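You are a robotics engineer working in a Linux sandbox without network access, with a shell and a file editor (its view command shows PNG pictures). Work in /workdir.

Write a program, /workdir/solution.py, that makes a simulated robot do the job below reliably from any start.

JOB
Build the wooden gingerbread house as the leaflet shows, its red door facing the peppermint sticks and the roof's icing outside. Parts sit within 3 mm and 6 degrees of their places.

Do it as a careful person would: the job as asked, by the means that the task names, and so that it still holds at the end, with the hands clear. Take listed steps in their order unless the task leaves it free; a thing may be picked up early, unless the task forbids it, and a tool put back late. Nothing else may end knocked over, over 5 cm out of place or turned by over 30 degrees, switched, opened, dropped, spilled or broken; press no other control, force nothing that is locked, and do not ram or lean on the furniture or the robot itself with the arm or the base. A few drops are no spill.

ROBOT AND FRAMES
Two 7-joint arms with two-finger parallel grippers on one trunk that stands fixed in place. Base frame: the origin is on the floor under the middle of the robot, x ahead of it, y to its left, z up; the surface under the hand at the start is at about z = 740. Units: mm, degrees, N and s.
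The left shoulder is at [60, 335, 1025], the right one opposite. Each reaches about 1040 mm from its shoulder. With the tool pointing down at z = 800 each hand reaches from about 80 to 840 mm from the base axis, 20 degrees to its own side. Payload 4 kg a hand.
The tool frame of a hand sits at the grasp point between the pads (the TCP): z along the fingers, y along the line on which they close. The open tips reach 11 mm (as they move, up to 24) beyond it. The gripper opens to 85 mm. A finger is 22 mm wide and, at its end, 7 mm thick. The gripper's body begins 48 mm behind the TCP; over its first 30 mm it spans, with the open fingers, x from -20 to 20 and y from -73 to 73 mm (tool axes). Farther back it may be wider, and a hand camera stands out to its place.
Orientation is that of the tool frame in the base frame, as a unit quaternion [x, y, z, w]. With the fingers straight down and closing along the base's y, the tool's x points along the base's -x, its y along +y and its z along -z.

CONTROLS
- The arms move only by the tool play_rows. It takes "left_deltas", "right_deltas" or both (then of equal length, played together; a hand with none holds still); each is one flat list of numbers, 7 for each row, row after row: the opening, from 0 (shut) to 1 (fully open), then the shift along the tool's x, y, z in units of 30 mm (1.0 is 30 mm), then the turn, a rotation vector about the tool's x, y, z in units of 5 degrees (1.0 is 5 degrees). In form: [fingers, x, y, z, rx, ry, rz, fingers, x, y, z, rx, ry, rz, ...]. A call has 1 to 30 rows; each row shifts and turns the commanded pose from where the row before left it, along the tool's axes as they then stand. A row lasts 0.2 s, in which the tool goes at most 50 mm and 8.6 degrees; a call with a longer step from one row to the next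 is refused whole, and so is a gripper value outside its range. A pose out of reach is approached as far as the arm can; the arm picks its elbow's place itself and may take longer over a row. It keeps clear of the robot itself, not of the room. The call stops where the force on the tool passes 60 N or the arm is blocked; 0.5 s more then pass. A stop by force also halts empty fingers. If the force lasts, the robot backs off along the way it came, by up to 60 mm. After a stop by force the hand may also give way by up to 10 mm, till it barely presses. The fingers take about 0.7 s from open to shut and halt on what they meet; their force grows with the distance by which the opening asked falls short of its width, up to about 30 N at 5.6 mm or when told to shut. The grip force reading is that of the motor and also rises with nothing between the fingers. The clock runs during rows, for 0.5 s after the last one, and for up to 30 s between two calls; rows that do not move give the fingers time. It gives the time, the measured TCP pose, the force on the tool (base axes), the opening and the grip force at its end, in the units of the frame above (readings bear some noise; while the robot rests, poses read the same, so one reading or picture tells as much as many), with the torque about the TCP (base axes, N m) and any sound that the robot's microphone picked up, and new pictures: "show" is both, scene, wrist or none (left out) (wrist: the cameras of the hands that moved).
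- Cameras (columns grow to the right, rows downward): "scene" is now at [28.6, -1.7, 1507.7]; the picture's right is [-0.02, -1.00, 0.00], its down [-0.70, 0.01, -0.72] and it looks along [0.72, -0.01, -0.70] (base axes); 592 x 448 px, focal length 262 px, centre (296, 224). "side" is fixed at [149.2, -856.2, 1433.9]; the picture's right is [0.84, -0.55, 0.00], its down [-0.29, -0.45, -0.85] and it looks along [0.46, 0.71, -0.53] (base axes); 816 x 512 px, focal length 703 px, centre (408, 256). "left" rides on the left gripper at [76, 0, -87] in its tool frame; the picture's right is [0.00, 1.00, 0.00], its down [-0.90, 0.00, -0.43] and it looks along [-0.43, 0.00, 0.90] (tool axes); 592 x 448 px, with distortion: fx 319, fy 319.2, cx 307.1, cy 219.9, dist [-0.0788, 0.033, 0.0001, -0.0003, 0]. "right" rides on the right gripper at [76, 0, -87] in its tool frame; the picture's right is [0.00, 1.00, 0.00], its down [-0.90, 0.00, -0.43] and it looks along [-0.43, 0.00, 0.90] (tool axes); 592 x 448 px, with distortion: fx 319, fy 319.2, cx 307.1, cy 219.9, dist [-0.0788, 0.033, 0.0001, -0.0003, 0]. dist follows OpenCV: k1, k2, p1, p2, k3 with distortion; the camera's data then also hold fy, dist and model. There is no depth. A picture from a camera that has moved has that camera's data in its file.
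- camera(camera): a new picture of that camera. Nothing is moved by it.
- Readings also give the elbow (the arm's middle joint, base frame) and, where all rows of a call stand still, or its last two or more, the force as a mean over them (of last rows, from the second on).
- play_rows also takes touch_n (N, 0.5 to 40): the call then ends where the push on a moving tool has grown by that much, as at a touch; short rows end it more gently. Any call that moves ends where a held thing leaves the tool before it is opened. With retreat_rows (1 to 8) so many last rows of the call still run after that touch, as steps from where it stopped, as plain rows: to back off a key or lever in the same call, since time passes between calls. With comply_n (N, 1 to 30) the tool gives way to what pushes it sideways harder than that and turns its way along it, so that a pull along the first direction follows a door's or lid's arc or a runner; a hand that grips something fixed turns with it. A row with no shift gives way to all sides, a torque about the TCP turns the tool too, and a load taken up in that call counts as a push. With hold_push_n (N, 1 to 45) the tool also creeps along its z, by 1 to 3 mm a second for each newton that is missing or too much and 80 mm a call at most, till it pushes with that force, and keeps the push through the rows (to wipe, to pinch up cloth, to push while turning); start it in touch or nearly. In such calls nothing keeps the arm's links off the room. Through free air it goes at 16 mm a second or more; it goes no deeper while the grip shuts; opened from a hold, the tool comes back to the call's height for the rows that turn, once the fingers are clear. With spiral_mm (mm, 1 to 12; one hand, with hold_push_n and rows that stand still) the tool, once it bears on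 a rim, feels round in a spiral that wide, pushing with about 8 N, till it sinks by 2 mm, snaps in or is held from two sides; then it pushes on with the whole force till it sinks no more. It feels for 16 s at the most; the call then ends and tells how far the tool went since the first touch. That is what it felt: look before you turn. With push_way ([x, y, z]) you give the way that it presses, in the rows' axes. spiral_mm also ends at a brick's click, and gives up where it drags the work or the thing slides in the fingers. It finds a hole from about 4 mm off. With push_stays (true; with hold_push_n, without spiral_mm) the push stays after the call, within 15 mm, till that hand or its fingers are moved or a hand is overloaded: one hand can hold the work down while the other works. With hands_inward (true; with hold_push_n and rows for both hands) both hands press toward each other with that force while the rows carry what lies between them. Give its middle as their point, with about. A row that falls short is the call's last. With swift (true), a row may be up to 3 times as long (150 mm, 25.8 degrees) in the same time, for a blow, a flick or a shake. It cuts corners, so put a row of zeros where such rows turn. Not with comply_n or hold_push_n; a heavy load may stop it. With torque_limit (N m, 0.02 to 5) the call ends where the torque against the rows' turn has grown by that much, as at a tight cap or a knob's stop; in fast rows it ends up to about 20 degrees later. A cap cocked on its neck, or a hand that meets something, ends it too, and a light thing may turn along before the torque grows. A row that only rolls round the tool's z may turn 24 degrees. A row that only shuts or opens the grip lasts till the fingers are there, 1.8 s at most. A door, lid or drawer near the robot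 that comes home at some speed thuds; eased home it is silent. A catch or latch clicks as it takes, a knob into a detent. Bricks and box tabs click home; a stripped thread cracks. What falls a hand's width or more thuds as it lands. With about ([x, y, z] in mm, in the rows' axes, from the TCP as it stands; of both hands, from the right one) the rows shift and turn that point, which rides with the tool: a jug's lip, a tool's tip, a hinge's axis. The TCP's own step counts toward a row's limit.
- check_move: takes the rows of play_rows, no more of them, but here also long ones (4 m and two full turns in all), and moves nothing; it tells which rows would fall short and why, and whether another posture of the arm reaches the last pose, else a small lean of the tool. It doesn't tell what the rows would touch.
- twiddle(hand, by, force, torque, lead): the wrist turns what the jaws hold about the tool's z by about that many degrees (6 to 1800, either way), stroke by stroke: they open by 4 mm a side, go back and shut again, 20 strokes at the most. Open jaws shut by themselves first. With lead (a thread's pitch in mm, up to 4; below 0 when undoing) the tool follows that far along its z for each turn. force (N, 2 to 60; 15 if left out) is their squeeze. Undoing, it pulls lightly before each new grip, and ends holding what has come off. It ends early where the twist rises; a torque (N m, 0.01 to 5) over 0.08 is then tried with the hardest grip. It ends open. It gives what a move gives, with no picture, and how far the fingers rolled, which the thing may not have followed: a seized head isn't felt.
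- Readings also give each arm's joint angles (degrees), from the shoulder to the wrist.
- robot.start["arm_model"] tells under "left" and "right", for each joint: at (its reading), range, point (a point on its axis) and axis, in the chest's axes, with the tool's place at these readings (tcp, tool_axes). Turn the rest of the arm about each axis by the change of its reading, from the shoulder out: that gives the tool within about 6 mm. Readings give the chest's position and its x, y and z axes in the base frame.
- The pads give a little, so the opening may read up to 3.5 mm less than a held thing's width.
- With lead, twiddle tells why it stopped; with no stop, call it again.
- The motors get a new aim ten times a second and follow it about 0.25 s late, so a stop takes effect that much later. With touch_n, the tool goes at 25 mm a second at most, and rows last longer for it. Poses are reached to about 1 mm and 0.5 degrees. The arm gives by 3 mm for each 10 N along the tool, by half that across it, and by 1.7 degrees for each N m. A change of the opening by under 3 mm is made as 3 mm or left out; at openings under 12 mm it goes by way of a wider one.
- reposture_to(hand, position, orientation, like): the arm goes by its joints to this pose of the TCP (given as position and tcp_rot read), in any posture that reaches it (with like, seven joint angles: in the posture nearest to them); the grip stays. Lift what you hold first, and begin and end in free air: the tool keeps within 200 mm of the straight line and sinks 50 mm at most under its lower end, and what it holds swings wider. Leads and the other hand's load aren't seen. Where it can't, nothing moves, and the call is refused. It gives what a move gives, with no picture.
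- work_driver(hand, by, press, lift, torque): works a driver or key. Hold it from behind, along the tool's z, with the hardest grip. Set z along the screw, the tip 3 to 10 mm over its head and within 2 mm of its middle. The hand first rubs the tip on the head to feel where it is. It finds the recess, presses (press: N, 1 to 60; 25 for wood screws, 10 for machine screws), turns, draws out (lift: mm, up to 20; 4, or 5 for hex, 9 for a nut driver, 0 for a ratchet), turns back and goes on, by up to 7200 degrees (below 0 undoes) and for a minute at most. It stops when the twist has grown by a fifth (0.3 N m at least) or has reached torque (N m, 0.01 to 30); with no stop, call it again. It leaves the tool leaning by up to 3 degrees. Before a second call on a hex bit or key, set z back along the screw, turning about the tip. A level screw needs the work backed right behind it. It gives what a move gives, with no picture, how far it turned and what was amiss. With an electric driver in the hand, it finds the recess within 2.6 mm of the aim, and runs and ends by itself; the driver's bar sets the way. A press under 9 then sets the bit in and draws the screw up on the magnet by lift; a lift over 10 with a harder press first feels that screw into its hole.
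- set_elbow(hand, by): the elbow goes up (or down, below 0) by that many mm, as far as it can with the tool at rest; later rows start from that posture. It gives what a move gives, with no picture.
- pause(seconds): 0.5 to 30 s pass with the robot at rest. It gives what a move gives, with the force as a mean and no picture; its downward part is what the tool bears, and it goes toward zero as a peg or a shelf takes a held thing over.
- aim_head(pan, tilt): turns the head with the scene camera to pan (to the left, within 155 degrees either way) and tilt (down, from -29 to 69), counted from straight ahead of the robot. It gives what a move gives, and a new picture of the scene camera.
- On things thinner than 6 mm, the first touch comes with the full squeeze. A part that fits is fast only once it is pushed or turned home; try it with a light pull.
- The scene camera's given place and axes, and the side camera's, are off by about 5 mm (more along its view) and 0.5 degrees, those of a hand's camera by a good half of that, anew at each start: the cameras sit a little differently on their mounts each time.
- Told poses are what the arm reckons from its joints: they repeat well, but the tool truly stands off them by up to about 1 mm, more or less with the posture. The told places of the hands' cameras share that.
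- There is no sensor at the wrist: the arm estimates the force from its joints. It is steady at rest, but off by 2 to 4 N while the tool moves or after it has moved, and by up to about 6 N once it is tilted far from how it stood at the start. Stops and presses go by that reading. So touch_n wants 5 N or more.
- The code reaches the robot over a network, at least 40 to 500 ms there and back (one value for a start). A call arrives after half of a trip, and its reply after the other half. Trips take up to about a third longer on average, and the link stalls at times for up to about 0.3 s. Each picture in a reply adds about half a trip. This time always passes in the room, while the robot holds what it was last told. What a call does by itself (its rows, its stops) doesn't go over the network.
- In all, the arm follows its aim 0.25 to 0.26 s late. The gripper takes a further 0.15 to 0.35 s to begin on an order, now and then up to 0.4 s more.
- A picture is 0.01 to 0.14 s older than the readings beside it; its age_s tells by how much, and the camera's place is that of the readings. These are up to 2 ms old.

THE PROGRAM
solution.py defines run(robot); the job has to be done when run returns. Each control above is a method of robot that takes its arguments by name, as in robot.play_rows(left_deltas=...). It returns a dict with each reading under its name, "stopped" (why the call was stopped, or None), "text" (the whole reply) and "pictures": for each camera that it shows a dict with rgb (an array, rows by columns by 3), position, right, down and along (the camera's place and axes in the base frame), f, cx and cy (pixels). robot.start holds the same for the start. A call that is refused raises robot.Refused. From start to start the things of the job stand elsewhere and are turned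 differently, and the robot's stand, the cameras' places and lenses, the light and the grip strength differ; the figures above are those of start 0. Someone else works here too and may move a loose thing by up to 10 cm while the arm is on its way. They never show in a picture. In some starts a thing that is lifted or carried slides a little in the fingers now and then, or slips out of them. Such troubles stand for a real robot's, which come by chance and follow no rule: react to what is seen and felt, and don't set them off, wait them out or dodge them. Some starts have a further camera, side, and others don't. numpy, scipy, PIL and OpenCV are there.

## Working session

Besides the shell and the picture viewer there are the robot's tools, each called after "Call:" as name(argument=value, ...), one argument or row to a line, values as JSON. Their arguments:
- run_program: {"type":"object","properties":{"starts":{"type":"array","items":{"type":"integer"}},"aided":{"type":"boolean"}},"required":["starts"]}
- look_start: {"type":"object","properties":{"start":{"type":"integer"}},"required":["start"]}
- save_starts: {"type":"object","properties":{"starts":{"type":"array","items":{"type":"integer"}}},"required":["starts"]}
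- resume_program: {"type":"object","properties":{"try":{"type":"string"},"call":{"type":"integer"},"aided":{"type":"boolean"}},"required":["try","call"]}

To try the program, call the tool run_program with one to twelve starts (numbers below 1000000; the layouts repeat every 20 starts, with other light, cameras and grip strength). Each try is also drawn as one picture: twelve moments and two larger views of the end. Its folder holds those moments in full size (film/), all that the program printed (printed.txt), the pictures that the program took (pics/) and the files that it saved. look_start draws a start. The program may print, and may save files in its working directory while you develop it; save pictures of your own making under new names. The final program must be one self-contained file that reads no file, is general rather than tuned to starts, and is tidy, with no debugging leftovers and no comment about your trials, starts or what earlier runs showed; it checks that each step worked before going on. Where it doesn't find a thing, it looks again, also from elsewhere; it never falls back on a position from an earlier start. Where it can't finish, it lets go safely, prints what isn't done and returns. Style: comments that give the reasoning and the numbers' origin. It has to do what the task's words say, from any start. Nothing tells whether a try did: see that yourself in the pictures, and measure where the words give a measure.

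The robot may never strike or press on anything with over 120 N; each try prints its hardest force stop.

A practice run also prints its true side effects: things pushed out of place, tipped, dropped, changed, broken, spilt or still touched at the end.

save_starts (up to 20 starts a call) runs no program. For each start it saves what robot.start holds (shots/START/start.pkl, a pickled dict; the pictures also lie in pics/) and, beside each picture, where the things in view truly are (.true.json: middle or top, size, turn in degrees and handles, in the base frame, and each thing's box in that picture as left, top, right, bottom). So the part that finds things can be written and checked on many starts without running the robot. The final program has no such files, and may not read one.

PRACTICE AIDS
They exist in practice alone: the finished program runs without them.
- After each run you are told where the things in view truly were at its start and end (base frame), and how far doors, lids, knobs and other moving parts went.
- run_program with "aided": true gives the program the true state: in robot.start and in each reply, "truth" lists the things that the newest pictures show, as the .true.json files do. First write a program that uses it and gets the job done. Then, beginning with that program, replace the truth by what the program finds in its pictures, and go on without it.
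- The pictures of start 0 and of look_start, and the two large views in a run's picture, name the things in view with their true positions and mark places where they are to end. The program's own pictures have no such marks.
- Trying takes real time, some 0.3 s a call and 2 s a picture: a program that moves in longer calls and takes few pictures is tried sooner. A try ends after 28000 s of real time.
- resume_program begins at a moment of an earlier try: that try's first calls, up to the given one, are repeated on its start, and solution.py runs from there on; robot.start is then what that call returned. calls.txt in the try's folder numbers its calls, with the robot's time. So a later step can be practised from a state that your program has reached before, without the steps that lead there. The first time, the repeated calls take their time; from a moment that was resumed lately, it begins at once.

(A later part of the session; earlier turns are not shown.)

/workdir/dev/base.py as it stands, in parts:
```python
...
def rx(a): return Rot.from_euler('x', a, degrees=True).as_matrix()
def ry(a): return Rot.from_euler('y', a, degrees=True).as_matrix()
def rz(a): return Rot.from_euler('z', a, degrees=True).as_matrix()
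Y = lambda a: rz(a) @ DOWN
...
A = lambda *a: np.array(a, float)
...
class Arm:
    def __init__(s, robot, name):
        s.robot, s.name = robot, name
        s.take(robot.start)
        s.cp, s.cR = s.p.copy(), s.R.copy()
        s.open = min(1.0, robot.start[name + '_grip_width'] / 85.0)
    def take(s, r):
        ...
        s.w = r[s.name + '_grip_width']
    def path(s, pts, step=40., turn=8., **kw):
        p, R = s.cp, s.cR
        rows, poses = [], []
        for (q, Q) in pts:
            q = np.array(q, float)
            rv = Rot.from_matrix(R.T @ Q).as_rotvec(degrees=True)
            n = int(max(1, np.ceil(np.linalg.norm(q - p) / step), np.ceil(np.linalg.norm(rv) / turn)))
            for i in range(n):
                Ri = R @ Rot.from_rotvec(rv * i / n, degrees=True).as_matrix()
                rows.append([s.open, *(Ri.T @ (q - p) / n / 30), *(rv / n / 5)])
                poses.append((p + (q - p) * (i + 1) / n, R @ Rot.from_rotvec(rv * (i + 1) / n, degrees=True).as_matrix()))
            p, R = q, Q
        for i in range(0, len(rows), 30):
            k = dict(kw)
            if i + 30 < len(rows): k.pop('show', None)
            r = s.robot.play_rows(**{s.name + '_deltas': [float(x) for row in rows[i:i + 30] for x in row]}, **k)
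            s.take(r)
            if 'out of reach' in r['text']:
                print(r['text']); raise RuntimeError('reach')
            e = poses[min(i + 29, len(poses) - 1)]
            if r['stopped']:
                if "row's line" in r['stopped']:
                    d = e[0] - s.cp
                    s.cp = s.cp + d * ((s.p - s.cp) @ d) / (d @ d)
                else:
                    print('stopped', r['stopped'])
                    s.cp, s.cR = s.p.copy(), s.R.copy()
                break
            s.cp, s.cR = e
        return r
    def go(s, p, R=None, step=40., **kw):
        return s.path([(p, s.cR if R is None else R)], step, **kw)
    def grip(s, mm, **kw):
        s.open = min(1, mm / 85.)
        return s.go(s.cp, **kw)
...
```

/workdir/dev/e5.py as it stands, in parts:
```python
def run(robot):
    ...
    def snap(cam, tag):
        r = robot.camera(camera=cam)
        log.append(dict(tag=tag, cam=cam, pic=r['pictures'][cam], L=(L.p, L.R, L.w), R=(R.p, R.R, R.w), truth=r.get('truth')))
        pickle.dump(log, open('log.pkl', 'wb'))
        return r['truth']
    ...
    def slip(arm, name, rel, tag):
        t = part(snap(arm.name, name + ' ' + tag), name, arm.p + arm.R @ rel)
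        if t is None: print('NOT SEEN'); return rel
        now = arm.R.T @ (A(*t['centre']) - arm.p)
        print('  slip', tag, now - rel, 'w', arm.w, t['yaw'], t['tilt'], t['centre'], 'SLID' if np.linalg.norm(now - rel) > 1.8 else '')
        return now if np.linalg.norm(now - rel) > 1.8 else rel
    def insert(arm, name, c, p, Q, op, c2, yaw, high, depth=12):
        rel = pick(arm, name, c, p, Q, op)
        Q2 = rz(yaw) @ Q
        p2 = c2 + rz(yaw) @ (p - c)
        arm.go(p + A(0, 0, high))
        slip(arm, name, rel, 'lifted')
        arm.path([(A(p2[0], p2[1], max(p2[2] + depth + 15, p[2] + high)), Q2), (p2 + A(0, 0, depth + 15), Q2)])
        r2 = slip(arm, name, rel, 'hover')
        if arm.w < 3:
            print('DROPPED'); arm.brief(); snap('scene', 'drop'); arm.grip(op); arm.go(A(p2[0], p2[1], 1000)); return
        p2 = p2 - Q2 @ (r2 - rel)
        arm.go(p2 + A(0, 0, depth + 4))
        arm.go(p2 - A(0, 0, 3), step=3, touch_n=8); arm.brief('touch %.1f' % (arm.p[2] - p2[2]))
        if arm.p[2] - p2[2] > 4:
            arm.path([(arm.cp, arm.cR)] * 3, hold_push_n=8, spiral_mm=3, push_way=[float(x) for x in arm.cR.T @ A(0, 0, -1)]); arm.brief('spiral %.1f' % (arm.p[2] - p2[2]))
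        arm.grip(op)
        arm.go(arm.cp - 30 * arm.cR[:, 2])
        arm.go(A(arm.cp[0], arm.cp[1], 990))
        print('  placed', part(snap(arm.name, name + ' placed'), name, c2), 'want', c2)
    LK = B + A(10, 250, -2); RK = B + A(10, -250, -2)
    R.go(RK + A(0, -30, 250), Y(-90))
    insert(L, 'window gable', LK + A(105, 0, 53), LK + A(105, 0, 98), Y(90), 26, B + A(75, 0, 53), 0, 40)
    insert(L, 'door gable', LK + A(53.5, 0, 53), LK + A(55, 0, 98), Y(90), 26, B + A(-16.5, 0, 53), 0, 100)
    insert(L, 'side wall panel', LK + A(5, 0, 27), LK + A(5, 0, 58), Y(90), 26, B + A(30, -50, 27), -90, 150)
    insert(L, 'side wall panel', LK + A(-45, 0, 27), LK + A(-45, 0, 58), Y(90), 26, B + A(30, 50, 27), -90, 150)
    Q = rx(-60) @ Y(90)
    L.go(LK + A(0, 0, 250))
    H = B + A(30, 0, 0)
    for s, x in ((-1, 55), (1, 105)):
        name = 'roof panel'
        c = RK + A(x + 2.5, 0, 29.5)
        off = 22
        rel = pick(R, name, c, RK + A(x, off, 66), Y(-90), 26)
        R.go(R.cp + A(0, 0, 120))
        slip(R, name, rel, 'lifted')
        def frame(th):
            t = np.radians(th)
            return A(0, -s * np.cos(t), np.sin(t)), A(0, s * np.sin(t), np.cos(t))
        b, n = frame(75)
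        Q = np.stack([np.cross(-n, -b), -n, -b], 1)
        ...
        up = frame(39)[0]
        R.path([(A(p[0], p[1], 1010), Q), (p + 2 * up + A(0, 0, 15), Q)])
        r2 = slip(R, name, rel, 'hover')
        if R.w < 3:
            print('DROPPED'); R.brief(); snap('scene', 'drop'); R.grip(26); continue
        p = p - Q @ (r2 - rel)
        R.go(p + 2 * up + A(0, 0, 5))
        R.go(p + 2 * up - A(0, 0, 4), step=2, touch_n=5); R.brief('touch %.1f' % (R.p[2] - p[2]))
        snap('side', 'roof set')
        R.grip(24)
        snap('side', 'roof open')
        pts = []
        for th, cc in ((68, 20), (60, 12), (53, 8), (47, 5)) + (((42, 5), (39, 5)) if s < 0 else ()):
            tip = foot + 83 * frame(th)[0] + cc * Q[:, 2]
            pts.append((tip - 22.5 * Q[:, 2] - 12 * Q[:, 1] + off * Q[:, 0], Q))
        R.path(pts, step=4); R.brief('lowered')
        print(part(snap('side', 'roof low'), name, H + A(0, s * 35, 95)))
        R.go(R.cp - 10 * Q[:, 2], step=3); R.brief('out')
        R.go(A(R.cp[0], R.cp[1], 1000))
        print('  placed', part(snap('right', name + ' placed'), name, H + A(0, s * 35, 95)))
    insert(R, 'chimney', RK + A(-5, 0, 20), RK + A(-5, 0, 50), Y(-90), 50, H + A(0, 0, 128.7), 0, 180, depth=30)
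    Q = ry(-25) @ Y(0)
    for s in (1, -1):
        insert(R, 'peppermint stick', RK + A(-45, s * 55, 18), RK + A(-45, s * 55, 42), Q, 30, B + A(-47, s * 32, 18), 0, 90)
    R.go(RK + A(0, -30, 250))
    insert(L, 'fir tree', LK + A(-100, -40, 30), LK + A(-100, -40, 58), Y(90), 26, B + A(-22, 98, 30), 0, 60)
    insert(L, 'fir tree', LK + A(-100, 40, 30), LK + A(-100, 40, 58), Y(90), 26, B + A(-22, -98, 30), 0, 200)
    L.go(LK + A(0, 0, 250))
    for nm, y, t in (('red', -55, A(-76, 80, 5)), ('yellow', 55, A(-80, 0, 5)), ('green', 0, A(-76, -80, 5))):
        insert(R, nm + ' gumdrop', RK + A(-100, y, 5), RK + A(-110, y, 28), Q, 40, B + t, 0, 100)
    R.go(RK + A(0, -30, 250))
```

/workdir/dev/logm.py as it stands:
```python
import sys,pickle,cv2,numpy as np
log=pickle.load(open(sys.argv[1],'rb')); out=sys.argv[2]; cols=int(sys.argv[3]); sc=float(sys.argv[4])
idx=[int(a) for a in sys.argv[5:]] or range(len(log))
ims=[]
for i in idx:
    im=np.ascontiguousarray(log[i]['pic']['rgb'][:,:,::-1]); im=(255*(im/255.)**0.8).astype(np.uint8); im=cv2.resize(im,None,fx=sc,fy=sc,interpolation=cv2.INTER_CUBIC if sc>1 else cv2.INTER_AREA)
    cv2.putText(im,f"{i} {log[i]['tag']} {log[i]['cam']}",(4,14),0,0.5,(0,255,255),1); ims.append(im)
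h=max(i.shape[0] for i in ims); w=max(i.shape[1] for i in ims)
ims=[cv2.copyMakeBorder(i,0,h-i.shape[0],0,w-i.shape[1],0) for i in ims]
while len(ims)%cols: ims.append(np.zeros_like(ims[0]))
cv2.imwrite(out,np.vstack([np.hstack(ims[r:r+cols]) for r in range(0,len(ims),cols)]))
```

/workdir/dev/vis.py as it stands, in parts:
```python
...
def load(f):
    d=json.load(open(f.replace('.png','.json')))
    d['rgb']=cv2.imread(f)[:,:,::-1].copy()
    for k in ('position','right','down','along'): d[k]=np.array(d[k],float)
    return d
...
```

```bash
cd /workdir; cut -c1-230 runs/007_start0/printed.txt | sed -e 's/q \[[^]]*\]//' -e "s/'size': \[[^]]*\], //" 
```

```text
base [499.   0. 774.]

== window gable grip left t 9.0 p [613.5 250.1 870. ] err [-0.5  0.1  0. ] f [1.1 0.6 1.3] w 6.0   []
  slip lifted [0.16 0.04 0.2 ] w 6.0 -90.0 0 [614.0, 250.0, 865.0] 
  slip hover [-0.   0.7  0.1] w 6.0 -90.0 0 [574.0, -1.0, 854.0] 
touch 0.0 left t 16.8 p [574.7   0.4 872. ] err [0.7 0.4 3. ] f [-0.4  1.1  5. ] w 6.0   []
  placed {'name': 'window gable', 'centre': [574.0, 0.0, 827.0], 'yaw': -90.0, 'tilt': 0, 'foot_top_z': [762.0, 892.0]} want [574.   0. 827.]

== door gable grip left t 26.1 p [563.9 249.9 870. ] err [-0.1 -0.1  0. ] f [1.1 0.1 0.2] w 6.0   []
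  slip lifted [-0.2 -0.3 -0.3] w 6.0 -90.0 0 [563.0, 251.0, 926.0] 
  slip hover [-0.86  0.36 -0.3 ] w 6.0 -90.0 0 [483.0, 1.0, 855.0] 
touch 0.2 left t 34.4 p [484.5  -0.  872.2] err [ 0.5 -0.   3.2] f [0.7 1.  4. ] w 6.0   []
  placed {'name': 'door gable', 'centre': [483.0, 0.0, 827.0], 'yaw': -90.0, 'tilt': 0, 'foot_top_z': [762.0, 892.0]} want [482.5   0.  827. ]

== side wall panel grip left t 43.8 p [514.6 250.1 830.1] err [0.6 0.1 0.1] f [1.9 1.  0.1] w 6.0   []
  slip lifted [ 0.  -0.2 -0.2] w 6.0 -90.0 0 [514.0, 249.0, 950.0] 
  slip hover [-0.26 -0.52 -0.2 ] w 6.0 180.0 0 [530.0, -50.0, 829.0] 
touch 0.1 left t 54.2 p [529.4 -50.5 832.1] err [ 0.4 -0.5  3.1] f [-2.   2.   4.4] w 6.0   []
  placed {'name': 'side wall panel', 'centre': [529.0, -50.0, 801.0], 'yaw': -180.0, 'tilt': 0, 'foot_top_z': [762.0, 840.0]} want [529. -50. 801.]

== side wall panel grip left t 65.0 p [464.6 249.8 831. ] err [ 0.6 -0.2  1. ] f [-0.2  0.1  0.6] w 6.0   []
  slip lifted [-0.2 -0.5 -0.3] w 6.0 -90.0 0 [464.0, 250.0, 950.0] 
  slip hover [-5.67 -0.05 -3.51] w 6.0 -180.0 34 [535.0, 50.0, 832.0] SLID
touch 12.1 left t 74.8 p [527.3  49.7 840.6] err [ 3.97 -0.35  0.  ] f [1.3 0.1 2.2] w 6.0  stopped in row 6 (left hand): the force on the too []
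spiral 9.2 left t 92.0 p [525.4  49.7 837.7] err [ 2.07 -0.35 -2.9 ] f [-7.4  2.9  9.1] w 6.0   []
  placed {'name': 'side wall panel', 'centre': [531.0, 50.0, 810.0], 'yaw': 180.0, 'tilt': 32, 'foot_top_z': [755.0, 864.0]} want [529.  50. 801.]

== roof panel grip right t 102.9 p [ 563.6 -228.3  838. ] err [-0.4 -0.3  0. ] f [ 2.6  0.8 -1.2] w 6.0   []
  slip lifted [-0.16 -0.94 -0.84] w 6.0 -90.0 0 [565.0, -250.0, 943.0] 
  slip hover [ 1.16 -0.92  0.73] w 6.0 0.0 15 [526.0, -54.0, 896.0] 
touch -0.5 right t 111.8 p [505.5 -47.6 914.6] err [-1.5  -0.94  2.22] f [-0.2 -1.3  1.9] w 6.0   []
lowered right t 117.9 p [505.3  -8.6 911.1] err [-1.7  -0.54 -0.14] f [ 0.4 -1.5 -1.2] w 23.9   []
{'name': 'roof panel', 'centre': [534.0, -50.0, 848.0], 'yaw': -11.0, 'tilt': 48, 'foot_top_z': [794.0, 903.0]}
out right t 119.6 p [504.9  -6.1 921.3] err [-2.1  -0.63  0.4 ] f [-0.3  1.3 -0.9] w 23.9   []
  placed {'name': 'roof panel', 'centre': [534.0, -50.0, 848.0], 'yaw': -11.0, 'tilt': 48, 'foot_top_z': [794.0, 903.0]}

== roof panel grip right t 127.2 p [ 613.4 -228.8  838.3] err [-0.6 -0.8  0.3] f [ 2.3  0.5 -1.5] w 6.0   []
  slip lifted [ 0.65 -0.25 -0.02] w 6.0 -90.0 0 [616.0, -249.0, 942.0] 
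  slip hover [0.25 0.31 0.28] w 6.0 -179.0 15 [528.0, 52.0, 895.0] 
touch 0.1 right t 136.4 p [549.   46.9 915.2] err [-2.    0.24  2.82] f [ 1.1 -0.4  2.7] w 6.0   []
lowered right t 141.9 p [548.8  15.8 920.1] err [-2.2  -0.16  0.39] f [-0.7  1.4 -2.5] w 23.9   []
{'name': 'roof panel', 'centre': [536.0, 41.0, 872.0], 'yaw': 177.0, 'tilt': 28, 'foot_top_z': [828.0, 916.0]}
out right t 143.6 p [549.4  13.  930.3] err [-1.6  -0.37  0.93] f [ 1.6 -1.5 -1. ] w 23.9   []
  placed {'name': 'roof panel', 'centre': [536.0, 41.0, 872.0], 'yaw': 177.0, 'tilt': 28, 'foot_top_z': [828.0, 916.0]}

== chimney grip right t 152.2 p [ 503.5 -250.6  823.1] err [-0.5 -0.6  1.1] f [-0.4 -1.7 -1.4] w 30.4   []
  slip lifted [-0.59 -1.1  -0.09] w 30.4 -90.0 0 [503.0, -251.0, 973.0] 
  slip hover [-0.44 -0.85 -0.1 ] w 30.4 -90.0 0 [527.0, 0.0, 948.0] 
touch -1.8 right t 162.1 p [527.8  -0.3 930.9] err [-1.2 -0.3  1.2] f [-1.2 -0.9 -2.5] w 30.4   []
  placed {'name': 'chimney', 'centre': [509.0, 1.0, 818.0], 'yaw': -90.0, 'tilt': 39, 'foot_top_z': [783.0, 853.0]} want [529.    0.  902.7]

== peppermint stick grip right t 171.8 p [ 463.5 -195.8  815.8] err [-0.5 -0.8  1.8] f [ 0.3 -0.2 -2.1] w 12.0   []
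  slip lifted [ 1.1  -1.25 -0.72] w 12.0 -90.0 0 [463.0, -197.0, 880.0] SLID
stopped stopped in row 8 (right hand): the force on the tool passed its limit at 95 N (the readings are from after the stop); the commanded pose is now the measured one
  slip hover [ 1.04 -6.02  6.  ] w 12.0 -90.0 5 [459.0, 45.0, 895.0] SLID
touch 12.7 right t 179.6 p [453.   34.  834.6] err [ 2.59 -4.02  0.  ] f [-0.2  0.3 -1.7] w 12.0  stopped in row 3 (right hand): the force on the to []
spiral 6.9 right t 196.9 p [451.9  31.6 828.8] err [ 1.49 -6.42 -5.8 ] f [0.2 1.1 3.2] w 12.0   []
  placed {'name': 'peppermint stick', 'centre': [443.0, 29.0, 786.0], 'yaw': -78.0, 'tilt': 102, 'foot_top_z': [772.0, 800.0]} want [452.  32. 792.]

== peppermint stick grip right t 207.9 p [ 466.3 -312.4  805.5] err [ 2.3 -7.4 -8.5] f [ 1.1  1.6 -0.9] w 11.6   []
  slip lifted [ 1.56 -8.28 -0.47] w 11.6 -90.0 1 [461.0, -313.0, 880.0] SLID
  slip hover [ 1.15 -8.66  0.06] w 11.6 -90.0 1 [450.0, -40.0, 817.0] SLID
touch 3.0 right t 217.3 p [455.4 -30.4 819.5] err [ 2.39 -7.06  0.  ] f [-0.9  0.2 -1.3] w 11.6  stopped in row 4 (right hand): the force on the to []
  placed {'name': 'peppermint stick', 'centre': [423.0, -34.0, 780.0], 'yaw': -88.0, 'tilt': 90, 'foot_top_z': [773.0, 787.0]} want [452. -32. 792.]

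== fir tree grip left t 230.0 p [412.9 207.  821.5] err [ 3.9 -3.  -8.5] f [ 0.5  1.4 -0.4] w 6.0   []
  slip lifted [-0.62 -4.17 -0.48] w 6.0 -89.0 0 [413.0, 211.0, 863.0] SLID
  slip hover [ 0.15 -3.73  5.92] w 6.0 -89.0 1 [482.0, 98.0, 826.0] SLID
touch 3.1 left t 237.1 p [478.6  96.  841. ] err [ 5.33 -2.15  0.  ] f [-0.1 -0.1  0.9] w 6.0  stopped in row 5 (left hand): the force on the too []
  placed {'name': 'fir tree', 'centre': [479.0, 98.0, 816.0], 'yaw': -89.0, 'tilt': 0, 'foot_top_z': [774.0, 857.0]} want [477.  98. 804.]

== fir tree grip left t 245.8 p [412.1 287.7 828.7] err [ 3.1 -2.3 -1.3] f [1.2 0.8 0.2] w 6.0   []
  slip lifted [ 0.03 -2.98  4.01] w 6.0 -89.0 0 [411.0, 290.0, 999.0] SLID
  slip hover [-0.62 -2.65  3.61] w 6.0 -89.0 0 [484.0, -97.0, 830.0] SLID
touch 10.4 left t 255.6 p [ 482.  -100.5  846. ] err [ 7.65 -1.88  0.  ] f [0.  0.7 0.1] w 6.0  stopped in row 6 (left hand): the force on the too []
spiral 10.2 left t 272.8 p [ 483.3 -103.2  845.8] err [ 8.95 -4.58 -0.2 ] f [2.3 4.6 6.3] w 6.0   []
  placed {'name': 'fir tree', 'centre': [485.0, -100.0, 816.0], 'yaw': -90.0, 'tilt': 0, 'foot_top_z': [774.0, 857.0]} want [477. -98. 804.]
time_s: 285.0
left_position: [510.7, 243.7, 1016.4]
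left_tcp_rot: [0.708, -0.706, 0.004, -0.002]
left_force: [1.7, 1.8, -0.4]
left_ft_torque: [-0.32, 0.2, 0.07]
left_grip_width: 26.0
left_grasp_force: 0.0
left_joint angles: [-5.1, 23.6, -23.4, 84.4, 9.5, 73.5, 70.6]
left_elbow: [224.9, 350.1, 1412.0]
right_position: [402.6, -312.3, 870.6]
right_tcp_rot: [-0.001, 0.975, -0.001, 0.222]
right_force: [0.6, 0.3, -1.9]
right_ft_torque: [-0.2, -0.09, -0.16]
right_grip_width: 40.0
right_grasp_force: 0.0
right_joint angles: [13.0, 11.2, 9.7, 145.2, 2.5, -1.9, 173.7]
right_elbow: [142.1, -317.1, 1436.9]
right hand out of reach, approached as far as the arm can: row 7 (row 7: joint 4, 7 at its end (1 is at the shoulder); short by 25.0 mm and 0.0 degrees)
right joints allow a turn about the tool's z of: [360.0, -80.0]
chest position: [0.0, 0.1, 1024.9]
chest axes: [[1.0, 0.0, 0.0], [0.0, 1.0, 0.0], [0.0, 0.0, 1.0]]
head pan, tilt: [-1.2, 44.1]
stops so far: 1, the hardest at 95 N
Traceback (most recent call last):
  File "solution.py", line 166, in run
    insert(R, nm + ' gumdrop', RK + A(-100, y, 5), RK + A(-110, y, 28), Q, 40, B + t, 0, 100)
    ~~~~~~^^^^^^^^^^^^^^^^^^^^^^^^^^^^^^^^^^^^^^^^^^^^^^^^^^^^^^^^^^^^^^^^^^^^^^^^^^^^^^^^^^^
  File "solution.py", line 96, in insert
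    rel = pick(arm, name, c, p, Q, op)
  File "solution.py", line 83, in pick
    arm.path([(A(p[0], p[1], 990), Q), (p + 45 * up, Q)])
    ~~~~~~~~^^^^^^^^^^^^^^^^^^^^^^^^^^^^^^^^^^^^^^^^^^^^^
  File "solution.py", line 42, in path
    print(r['text']); raise RuntimeError('reach')
                      ^^^^^^^^^^^^^^^^^^^^^^^^^^^
RuntimeError: reach
```

```bash
cd /workdir; python3 -c "
import pickle
for i,e in enumerate(pickle.load(open('runs/007_start0/log.pkl','rb'))[:28]): print(i,e['tag'],e['cam'],end='; ')"; python3 dev/logm.py runs/007_start0/log.pkl v/a.png 3 0.7 7 9 10 11 14 15 16 20 22
```

```text
0 window gable lifted left; 1 window gable hover left; 2 window gable placed left; 3 door gable lifted left; 4 door gable hover left; 5 door gable placed left; 6 side wall panel lifted left; 7 side wall panel hover left; 8 side wall panel placed left; 9 side wall panel lifted left; 10 side wall panel hover left; 11 side wall panel placed left; 12 roof panel lifted right; 13 roof panel hover right; 14 roof set side; 15 roof open side; 16 roof low side; 17 roof panel placed right; 18 roof panel lifted right; 19 roof panel hover right; 20 roof set side; 21 roof open side; 22 roof low side; 23 roof panel placed right; 24 chimney lifted right; 25 chimney hover right; 26 chimney placed right; 27 peppermint stick lifted right; 
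```

View /workdir/v/a.png

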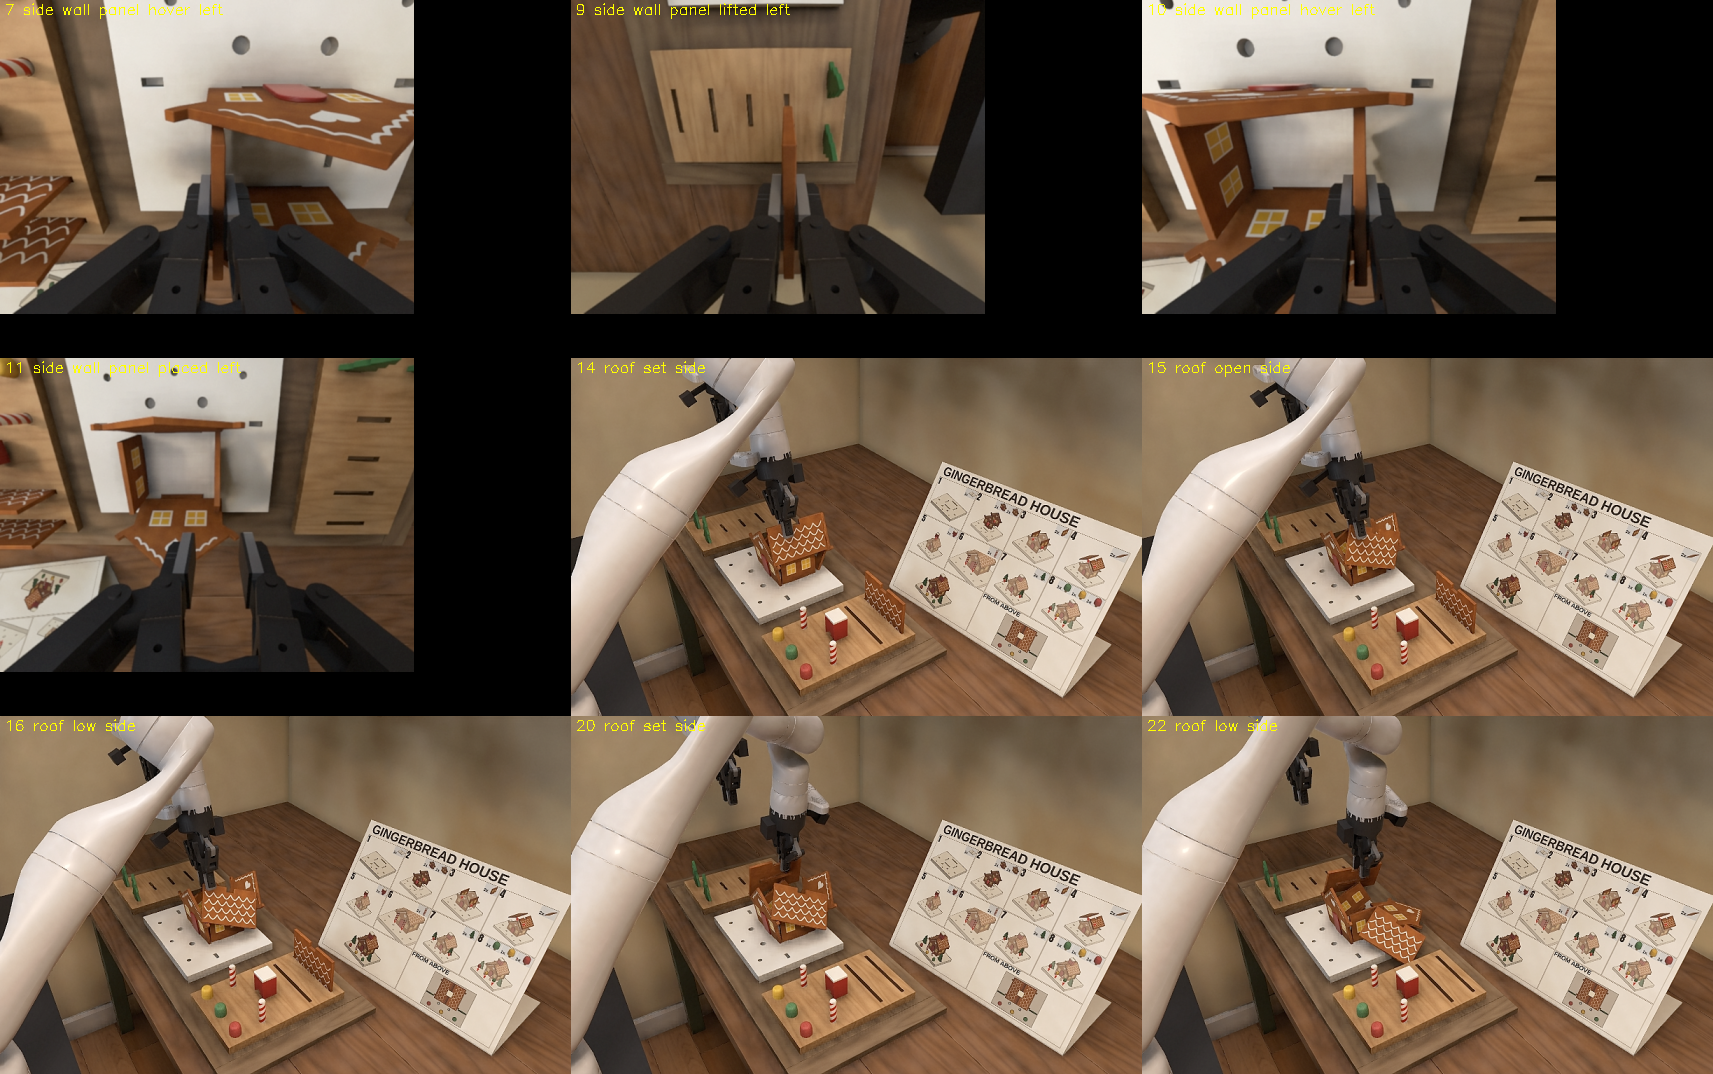

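```bash
cd /workdir/dev; python3 - <<'EOF'
s=open('base.py').read()
s=s.replace("""        s.cp, s.cR = s.p.copy(), s.R.copy()
        s.open""","""        s.reset()
        s.open""")
s=s.replace("""    def path(s,""","""    def reset(s, mm=0.3, deg=0.08):
        s.cp, s.cR = s.p.copy(), s.R.copy()
        s.P = np.diag([mm ** 2] * 3 + [np.radians(deg) ** 2] * 3)
    def advance(s, p, R, free):
        d = p - s.cp
        F = np.eye(6); F[:3, 3:] = np.cross(np.eye(3), d).T
        s.P = F @ s.P @ F.T + np.diag([0.03 ** 2] * 3 + [np.radians(0.005) ** 2] * 3)
        s.cp, s.cR = p, R
        if free and np.linalg.norm(d) > 2:
            z = np.r_[s.p - p, Rot.from_matrix(s.R @ R.T).as_rotvec()]
            N = np.diag([0.5 ** 2] * 3 + [np.radians(0.15) ** 2] * 3)
            if np.linalg.norm(z[:3]) > 2.5: s.P[:3, :3] += np.eye(3) * 4; print('RESYNC', z)
            K = s.P @ np.linalg.inv(s.P + N)
            e = K @ z
            s.P = s.P - K @ s.P
            s.cp, s.cR = p + e[:3], Rot.from_rotvec(e[3:]).as_matrix() @ R
    def path(s,""")
a=s.index("            if r['stopped']:"); b=s.index("        return r\n    def go")
s=s[:a]+"""            if r['stopped'] and "row's line" in r['stopped']:
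                d = e[0] - s.cp; d = d / np.linalg.norm(d)
                s.advance(s.cp + d * ((s.p - s.cp) @ d), s.cR, False)
                s.P[:3, :3] += np.outer(d, d)
                break
            if r['stopped'] or 'hold_push_n' in kw:
                print('stopped', r['stopped'])
                s.reset(1.0, 0.3)
                break
            s.advance(*e, 'touch_n' not in kw and len(rows) <= 30)
"""+s[b:]
open('base.py','w').write(s)

s=open('e5.py').read()
s=s.replace("c2, yaw, high, depth=12):","c2, yaw, high, depth=12, twist=0):")
s=s.replace("""        arm.path([(A(p2[0], p2[1], max(p2[2] + depth + 15, p[2] + high)), Q2), (p2 + A(0, 0, depth + 15), Q2)])
""","""        arm.go(A(p2[0], p2[1], max(p2[2] + depth + 15, p[2] + high)), rz(twist) @ Q2)
        slip(arm, name, rel, 'over')
        arm.go(p2 + A(0, 0, depth + 15), step=20)
        if twist: arm.go(arm.cp, Q2, turn=5)
""")
s=s.replace("-90, 150)","-90, 150, twist=30)")
s=s.replace("    Q = ry(-25) @ Y(0)\n","    Q = ry(-12) @ Y(0)\n")
s=s.replace("RK + A(-45, s * 55, 42), Q, 30, B + A(-47, s * 32, 18), 0, 90)","RK + A(-45, s * 55, 50), rz(-90) @ Q, 30, B + A(-47, s * 32, 18), 90, 90)")
s=s.replace("RK + A(-110, y, 28), Q, 40, B + t, 0, 100)","RK + A(-100, y, 29), Y(-90), 36, B + t, 90, 100)")
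s=s.replace("""        snap('side', 'roof set')
""","").replace("""        snap('side', 'roof open')
""","").replace("snap('side', 'roof low')","snap('right', 'roof low')")
s=s.replace("""    LK = B""","""    def check(tag):
        for t in snap('scene', tag):
            if t['name'] in ('slotted block', 'snow base', 'oak pastry board'): print('   ', t['name'], t['centre'], t['yaw'])
    LK = B""")
s=s.replace("""    R.go(RK + A(0, -30, 250), Y(-90))
""","""    R.go(RK + A(0, -30, 250), Y(-90))
    if abs(B[1]) < 10:
        Q = rx(75) @ Y(-90)
        R.go(B + A(60, -150, 240), Q)
        L.open = 24 / 85
        L.go(B + A(60, 100, 150), Y(0)); snap('right', 'gx')
        L.go(L.cp, Y(90)); snap('right', 'gy')
        L.go(L.cp, Y(180)); snap('right', 'gx2')
        L.go(L.cp, Y(90)); L.grip(85); snap('right', 'gy85')
        L.go(LK + A(0, 0, 250), Y(90))
        R.go(RK + A(0, -30, 250), Y(-90))
""")
s=s.replace("    Q = rx(-60) @ Y(90)\n","")
open('e5.py','w').write(s)
EOF
cat base.py e5.py > ../solution.py
```

```text
(no output)
```

Call:
run_program(
  starts=[1,3,19],
  aided=true,
)

```text
start 1: the program ran to its end; ended at 340 s after 244 calls; force stops 0; side effects: none; picture: runs/008_start1/film.png
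truly, at the start (base frame, mm): door gable middle [462.0, 250.0, 825.0], turned -90.0 degrees; window gable middle [514.0, 250.0, 825.0], turned -90.0 degrees; side wall panel middle [414.0, 250.0, 799.0], turned -90.0 degrees; side wall panel middle [364.0, 250.0, 799.0], turned -90.0 degrees; roof panel middle [517.0, -250.0, 801.0], turned -90.0 degrees; roof panel middle [467.0, -250.0, 801.0], turned -90.0 degrees; chimney middle [404.0, -250.0, 792.0], turned -90.0 degrees; fir tree middle [309.0, 290.0, 802.0], turned -90.0 degrees; fir tree middle [309.0, 210.0, 802.0], turned -90.0 degrees; peppermint stick middle [364.0, -195.0, 790.0], turned -90.0 degrees; peppermint stick middle [364.0, -305.0, 790.0], turned -90.0 degrees; red gumdrop middle [309.0, -305.0, 777.0], turned -90.0 degrees; yellow gumdrop middle [309.0, -195.0, 777.0], turned -90.0 degrees; green gumdrop middle [309.0, -250.0, 777.0], turned -90.0 degrees; slotted block middle [409.0, 250.0, 763.0], turned -90.0 degrees; slotted block middle [409.0, -250.0, 763.0], turned -90.0 degrees
truly, at the end (base frame, mm): door gable middle [382.0, 0.0, 827.0], turned -91.0 degrees; window gable middle [480.0, 0.0, 827.0], turned -90.0 degrees; side wall panel middle [429.0, -51.0, 801.0], turned 180.0 degrees; side wall panel middle [430.0, 49.0, 801.0], turned -180.0 degrees; roof panel middle [438.0, 33.0, 865.0], turned 180.0 degrees; roof panel middle [416.0, -140.0, 774.0], turned 0.0 degrees; chimney middle [552.0, -152.0, 770.0], turned -71.0 degrees; fir tree middle [380.0, -91.0, 822.0], turned -91.0 degrees; fir tree middle [377.0, 98.0, 804.0], turned -90.0 degrees; peppermint stick middle [352.0, 32.0, 792.0], turned 0.0 degrees; peppermint stick middle [352.0, -32.0, 792.0], turned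 0.0 degrees; red gumdrop middle [323.0, 80.0, 779.0], turned 0.0 degrees; yellow gumdrop middle [320.0, 0.0, 779.0], turned 0.0 degrees; green gumdrop middle [323.0, -81.0, 779.0], turned 0.0 degrees; slotted block middle [409.0, 250.0, 763.0], turned -90.0 degrees; slotted block middle [409.0, -252.0, 763.0], turned -90.0 degrees
-2.4  3.9 10.6] w 6.0 q [34.4, 46.6, -33.9, 82.8, 28.0, 59.4, 17.0]  []
RESYNC [ 0.27  0.43 -5.7  -0.01 -0.01  0.02]
  placed {'name': 'fir tree', 'centre': [380.0, -91.0, 822.0], 'size': [46.0, 6.0, 83.0], 'yaw': -91.0, 'tilt': 9, 'foot_top_z': [777.0, 867.0]} want [377. -98. 804.]

== red gumdrop grip right t 280.2 p [ 309. -305.  801.] err [ 0.01 -0.   -0.  ] f [ 2.  -0.4 -0.7] w 20.8 q [-145.0, -28.5, -134.7, 140.2, -48.0, 27.2, 141.2]  []
  slip lifted [-2.07 -0.57  0.  ] w 20.8 -90.0 1 [308.0, -307.0, 877.0] SLID
  slip over [-1.65 -0.55 -0.1 ] w 20.8 0.0 1 [324.0, 80.0, 877.0] 
  slip hover [-1.85  0.    0.  ] w 20.8 0.0 1 [325.0, 80.0, 806.0] SLID
touch -0.3 right t 290.6 p [321.1  80.  802.7] err [-0.05  0.    2.7 ] f [ 0.4 -2.2  4.5] w 20.8 q [-108.0, -43.2, -152.5, 96.4, -25.6, 46.7, 147.0]  []
  placed {'name': 'red gumdrop', 'centre': [323.0, 80.0, 779.0], 'size': [22.0, 22.0, 32.0], 'yaw': 0.0, 'tilt': 0, 'foot_top_z': [762.0, 795.0]} want [323.  80. 779.]

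== yellow gumdrop grip right t 301.6 p [ 309.2 -195.8  801.3] err [ 0.2  -0.74  0.27] f [ 1.1 -0.2 -0.4] w 20.8 q [-124.5, -30.1, -137.7, 134.4, -43.1, 29.6, 111.8]  []
  slip lifted [-2.36  0.27  0.8 ] w 20.8 -90.0 1 [309.0, -197.0, 877.0] SLID
  slip over [-2.45  0.08  0.1 ] w 20.8 0.0 1 [321.0, 0.0, 877.0] SLID
  slip hover [-1.65 -0.07  0.  ] w 20.8 0.0 1 [320.0, 0.0, 806.0] 
touch 0.1 right t 311.9 p [318.2   0.1 803.1] err [-0.8  0.1  3.1] f [-1.7 -2.7  5.8] w 20.8 q [-114.5, -36.7, -155.7, 109.8, -23.1, 38.4, 152.8]  []
  placed {'name': 'yellow gumdrop', 'centre': [320.0, 0.0, 779.0], 'size': [22.0, 22.0, 32.0], 'yaw': 0.0, 'tilt': 0, 'foot_top_z': [762.0, 795.0]} want [319.   0. 779.]

== green gumdrop grip right t 323.0 p [ 309.2 -250.1  800.6] err [ 0.23 -0.09 -0.37] f [-0.4 -1.1 -0.9] w 20.8 q [-138.5, -27.3, -142.5, 138.3, -40.9, 25.1, 120.7]  []
  slip lifted [-1.7   0.61  1.  ] w 20.8 -90.0 1 [309.0, -251.0, 877.0] SLID
  slip over [-1.89  0.07  0.5 ] w 20.8 0.0 1 [325.0, -80.0, 877.0] SLID
  slip hover [-2.09  0.13  0.4 ] w 20.8 0.0 1 [325.0, -80.0, 806.0] SLID
touch -0.4 right t 333.7 p [320.9 -80.6 803. ] err [-0.01 -0.47  0.  ] f [-0.4 -0.8  0. ] w 20.8 q [-124.2, -31.5, -158.3, 121.1, -21.9, 31.1, 161.6] stopped in row 7 (right hand): the force on the to []
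  placed {'name': 'green gumdrop', 'centre': [323.0, -81.0, 779.0], 'size': [22.0, 22.0, 32.0], 'yaw': 0.0, 'tilt': 0, 'foot_top_z': [762.0, 795.0]} want [323. -80. 779.]
RESYNC [-1.4   2.1  -0.1  -0.01 -0.   -0.  ]

start 3: the program ran to its end; ended at 313 s after 230 calls; force stops 0; side effects: none; picture: runs/008_start3/film.png
truly, at the start (base frame, mm): door gable middle [512.0, 350.0, 825.0], turned -90.0 degrees; window gable middle [564.0, 350.0, 825.0], turned -90.0 degrees; side wall panel middle [464.0, 350.0, 799.0], turned -90.0 degrees; side wall panel middle [414.0, 350.0, 799.0], turned -90.0 degrees; roof panel middle [567.0, -150.0, 801.0], turned -90.0 degrees; roof panel middle [517.0, -150.0, 801.0], turned -90.0 degrees; chimney middle [454.0, -150.0, 792.0], turned -90.0 degrees; fir tree middle [359.0, 390.0, 802.0], turned -90.0 degrees; fir tree middle [359.0, 310.0, 802.0], turned -90.0 degrees; peppermint stick middle [414.0, -95.0, 790.0], turned -90.0 degrees; peppermint stick middle [414.0, -205.0, 790.0], turned -90.0 degrees; red gumdrop middle [359.0, -205.0, 777.0], turned -90.0 degrees; yellow gumdrop middle [359.0, -95.0, 777.0], turned -90.0 degrees; green gumdrop middle [359.0, -150.0, 777.0], turned -90.0 degrees; slotted block middle [459.0, 350.0, 763.0], turned -90.0 degrees; snow base middle [449.0, 100.0, 764.0], turned -90.0 degrees
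truly, at the end (base frame, mm): door gable middle [426.0, 95.0, 827.0], turned -88.0 degrees; window gable middle [529.0, 98.0, 827.0], turned -88.0 degrees; side wall panel middle [480.0, 49.0, 801.0], turned -178.0 degrees; side wall panel middle [477.0, 146.0, 801.0], turned -178.0 degrees; roof panel middle [487.0, 130.0, 865.0], turned -178.0 degrees; roof panel middle [495.0, -10.0, 790.0], turned -79.0 degrees; chimney middle [458.0, -188.0, 788.0], turned -90.0 degrees; fir tree middle [429.0, -3.0, 804.0], turned -88.0 degrees; fir tree middle [424.0, 193.0, 804.0], turned -88.0 degrees; peppermint stick middle [401.0, 126.0, 792.0], turned 1.0 degrees; peppermint stick middle [402.0, 62.0, 792.0], turned 2.0 degrees; red gumdrop middle [370.0, 173.0, 779.0], turned 1.0 degrees; yellow gumdrop middle [369.0, 93.0, 779.0], turned -7.0 degrees; green gumdrop middle [298.0, 30.0, 764.0], turned 92.0 degrees; slotted block middle [459.0, 350.0, 763.0], turned -90.0 degrees; slotted block middle [459.0, -150.0, 763.0], turned -90.0 degrees
04.9  801.5] err [-0.1   0.1   0.46] f [-1.  -2.5  0.9] w 20.7 q [15.5, 28.1, -9.2, 128.0, 10.7, 24.5, 56.6]  []
  slip lifted [0.07 0.76 0.7 ] w 20.7 -90.0 0 [360.0, -205.0, 876.0] 
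  slip over [ 0.41 -0.07 -0.  ] w 20.7 0.0 0 [372.0, 180.0, 877.0] 
  slip hover [-0.39  0.34 -0.1 ] w 20.7 0.0 0 [373.0, 181.0, 806.0] 
touch 0.6 right t 239.0 p [372.8 180.3 803.6] err [-0.2  0.3  3.6] f [-0.2 -3.9  3.1] w 20.7 q [44.1, 56.5, -30.8, 69.4, 29.4, 61.5, 102.6]  []
  placed {'name': 'red gumdrop', 'centre': [373.0, 180.0, 779.0], 'size': [22.0, 22.0, 32.0], 'yaw': 0.0, 'tilt': 0, 'foot_top_z': [762.0, 795.0]} want [373. 180. 779.]

== yellow gumdrop grip right t 249.6 p [358.9 -94.4 801.4] err [-0.1   0.58  0.35] f [ 0.4 -1.8 -0.2] w 20.7 q [28.4, 32.9, -13.2, 117.2, 13.7, 31.5, 38.7]  []
  slip lifted [-0.5  -0.27  0.7 ] w 20.7 -90.0 0 [359.0, -96.0, 876.0] 
  slip over [-0.09 -0.6  -0.1 ] w 20.7 0.0 0 [369.0, 100.0, 877.0] 
  slip hover [ 0.11 -0.2  -0.1 ] w 20.7 0.0 0 [369.0, 100.0, 805.0] 
touch 4.8 right t 259.8 p [368.7 100.3 807.8] err [-0.29  0.3  -0.  ] f [-0.5 -1.6  0. ] w 20.7 q [35.4, 49.5, -33.7, 86.4, 31.8, 53.7, 101.0] stopped in row 7 (right hand): the force on the to []
stopped None
spiral 4.5 right t 270.9 p [370.3  91.5 807.5] err [0. 0. 0.] f [4.1 4.4 5.7] w 20.7 q [34.6, 47.6, -32.6, 90.3, 32.2, 49.4, 96.8]  []
RESYNC [-2.89 -4.59 -5.98 -0.02  0.01 -0.  ]
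  placed {'name': 'yellow gumdrop', 'centre': [369.0, 93.0, 779.0], 'size': [22.0, 22.0, 32.0], 'yaw': -7.0, 'tilt': 0, 'foot_top_z': [762.0, 795.0]} want [369. 100. 779.]

== green gumdrop grip right t 281.0 p [ 359.7 -150.   801.2] err [ 0.38 -0.    0.44] f [-1.2 -2.5 -1.4] w 21.3 q [19.6, 30.8, -15.2, 123.1, 16.9, 28.1, 42.4]  []
  slip lifted [-0.04  0.93  0.  ] w 21.3 -90.0 3 [359.0, -150.0, 877.0] 
  slip over [0.05 1.13 0.2 ] w 21.3 0.0 4 [373.0, 21.0, 877.0] 
  slip hover [-0.15  0.68 -0.2 ] w 21.3 0.0 4 [373.0, 20.0, 805.0] 
touch 11.0 right t 290.4 p [373.1  20.7 814. ] err [ 0.12  0.67 -0.  ] f [-0.9 -2.   1.7] w 21.3 q [25.2, 44.3, -36.7, 98.7, 33.7, 48.8, 103.1] stopped in row 5 (right hand): the force on the to []
stopped None
spiral 9.6 right t 307.6 p [372.5  22.5 812.6] err [0. 0. 0.] f [-1.8 -7.   7.8] w 21.3 q [25.3, 44.8, -37.1, 98.3, 34.3, 49.2, 103.0]  []
RESYNC [ 0.44  1.72 -4.3   0.   -0.   -0.01]
  placed {'name': 'green gumdrop', 'centre': [298.0, 30.0, 764.0], 'size': [22.0, 22.0, 32.0], 'yaw': 92.0, 'tilt': 93, 'foot_top_z': [749.0, 780.0]} want [373.  20. 779.]

start 19: the program crashed; ended at 108 s after 80 calls; force stops 0; side effects: house roof1 is still touched; picture: runs/008_start19/film.png
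truly, at the start (base frame, mm): door gable middle [462.0, 150.0, 825.0], turned -90.0 degrees; window gable middle [514.0, 150.0, 825.0], turned -90.0 degrees; side wall panel middle [414.0, 150.0, 799.0], turned -90.0 degrees; side wall panel middle [364.0, 150.0, 799.0], turned -90.0 degrees; roof panel middle [517.0, -350.0, 801.0], turned -90.0 degrees; roof panel middle [467.0, -350.0, 801.0], turned -90.0 degrees; chimney middle [404.0, -350.0, 792.0], turned -90.0 degrees; fir tree middle [309.0, 190.0, 802.0], turned -90.0 degrees; fir tree middle [309.0, 110.0, 802.0], turned -90.0 degrees; peppermint stick middle [364.0, -295.0, 790.0], turned -90.0 degrees; peppermint stick middle [364.0, -405.0, 790.0], turned -90.0 degrees; red gumdrop middle [309.0, -405.0, 777.0], turned -90.0 degrees; yellow gumdrop middle [309.0, -295.0, 777.0], turned -90.0 degrees; green gumdrop middle [309.0, -350.0, 777.0], turned -90.0 degrees; slotted block middle [409.0, -350.0, 763.0], turned -90.0 degrees; slotted block middle [409.0, 150.0, 763.0], turned -90.0 degrees
truly, at the end (base frame, mm): door gable middle [383.0, -100.0, 827.0], turned -90.0 degrees; window gable middle [474.0, -100.0, 827.0], turned -90.0 degrees; side wall panel middle [429.0, -150.0, 801.0], turned -180.0 degrees; side wall panel middle [429.0, -50.0, 801.0], turned 180.0 degrees; roof panel middle [517.0, -350.0, 801.0], turned -90.0 degrees; roof panel middle [427.0, -136.0, 868.0], turned 0.0 degrees; chimney middle [404.0, -350.0, 792.0], turned -90.0 degrees; fir tree middle [309.0, 190.0, 802.0], turned -90.0 degrees; fir tree middle [309.0, 110.0, 802.0], turned -90.0 degrees; peppermint stick middle [364.0, -295.0, 790.0], turned -90.0 degrees; peppermint stick middle [364.0, -405.0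, 790.0], turned -90.0 degrees; red gumdrop middle [309.0, -405.0, 777.0], turned -90.0 degrees; yellow gumdrop middle [309.0, -295.0, 777.0], turned -90.0 degrees; green gumdrop middle [309.0, -350.0, 777.0], turned -90.0 degrees; snow base middle [399.0, -100.0, 764.0], turned -90.0 degrees; oak pastry board middle [409.0, -100.0, 747.0], turned -90.0 degrees
w 6.0 -90.0 0 [364.0, 150.0, 949.0] 
  slip over [-0.11 -0.27 -0.3 ] w 6.0 -150.0 0 [429.0, -50.0, 948.0] 
  slip hover [ 0.34  0.42 -0.6 ] w 6.0 180.0 0 [429.0, -49.0, 828.0] 
touch 0.9 left t 83.5 p [429.5 -50.2 832.9] err [ 0.51 -0.2   0.  ] f [-0.1  0.8  0.5] w 6.0 q [33.3, 44.6, -21.5, 85.2, 18.6, 53.9, 119.8] stopped in row 7 (left hand): the force on the too []
  placed {'name': 'side wall panel', 'centre': [429.0, -50.0, 801.0], 'size': [82.0, 6.0, 78.0], 'yaw': 180.0, 'tilt': 0, 'foot_top_z': [762.0, 840.0]} want [429. -50. 801.]

== roof panel grip right t 94.1 p [ 463.7 -328.6  837.5] err [-0.14 -0.43 -0.38] f [1.1 0.  1.5] w 6.0 q [141.7, -40.2, 126.8, 113.0, 43.0, 49.1, 51.2]  []
  slip lifted [ 0.85 -0.32  0.23] w 6.0 -90.0 0 [466.0, -349.0, 942.0] 
  slip hover [ 0.54 -0.86  0.67] w 6.0 0.0 15 [428.0, -154.0, 895.0] 
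touch 0.2 right t 103.4 p [ 407.2 -146.1  915.3] err [0.21 0.57 0.  ] f [-0.2  1.8  0.6] w 6.0 q [172.2, -46.3, 106.7, 102.3, 50.3, 84.4, 99.8] stopped in row 5 (right hand): the force on the to []
time_s: 108.1
left_position: [409.4, 149.5, 1022.2]
left_tcp_rot: [0.001, 1.0, 0.001, 0.0]
left_force: [-0.1, 0.0, -0.7]
left_ft_torque: [0.02, 0.03, 0.02]
left_grip_width: 26.0
left_grasp_force: 0.0
left_joint angles: [7.1, 15.1, -25.9, 95.1, 7.0, 71.4, 145.7]
left_elbow: [167.1, 322.9, 1432.1]
right_position: [408.1, -113.3, 916.1]
right_tcp_rot: [0.0, 0.991, -0.13, -0.001]
right_force: [-1.3, 1.6, 0.9]
right_ft_torque: [-0.07, -0.23, 0.12]
right_grip_width: 24.0
right_grasp_force: 0.0
right_joint angles: [175.5, -58.4, 93.9, 98.2, 58.8, 97.4, 89.5]
right_elbow: [414.9, -346.1, 1251.0]
right hand out of reach, approached as far as the arm can: row 13 (row 13: joint 1 at its end (1 is at the shoulder); short by 3.0 mm and 0.0 degrees)
right joints allow a turn about the tool's z of: [260.0, -90.0]
chest position: [-0.1, -0.1, 1024.8]
chest axes: [[1.0, 0.0, 0.0], [0.0, 1.0, 0.0], [0.0, 0.0, 1.0]]
head pan, tilt: [-9.5, 59.9]
Traceback (most recent call last):
  File "solution.py", line 182, in run
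    R.path(pts, step=4); R.brief('lowered')
    ~~~~~~^^^^^^^^^^^^^
  File "solution.py", line 58, in path
    print(r['text']); raise RuntimeError('reach')
                      ^^^^^^^^^^^^^^^^^^^^^^^^^^^
RuntimeError: reach
```

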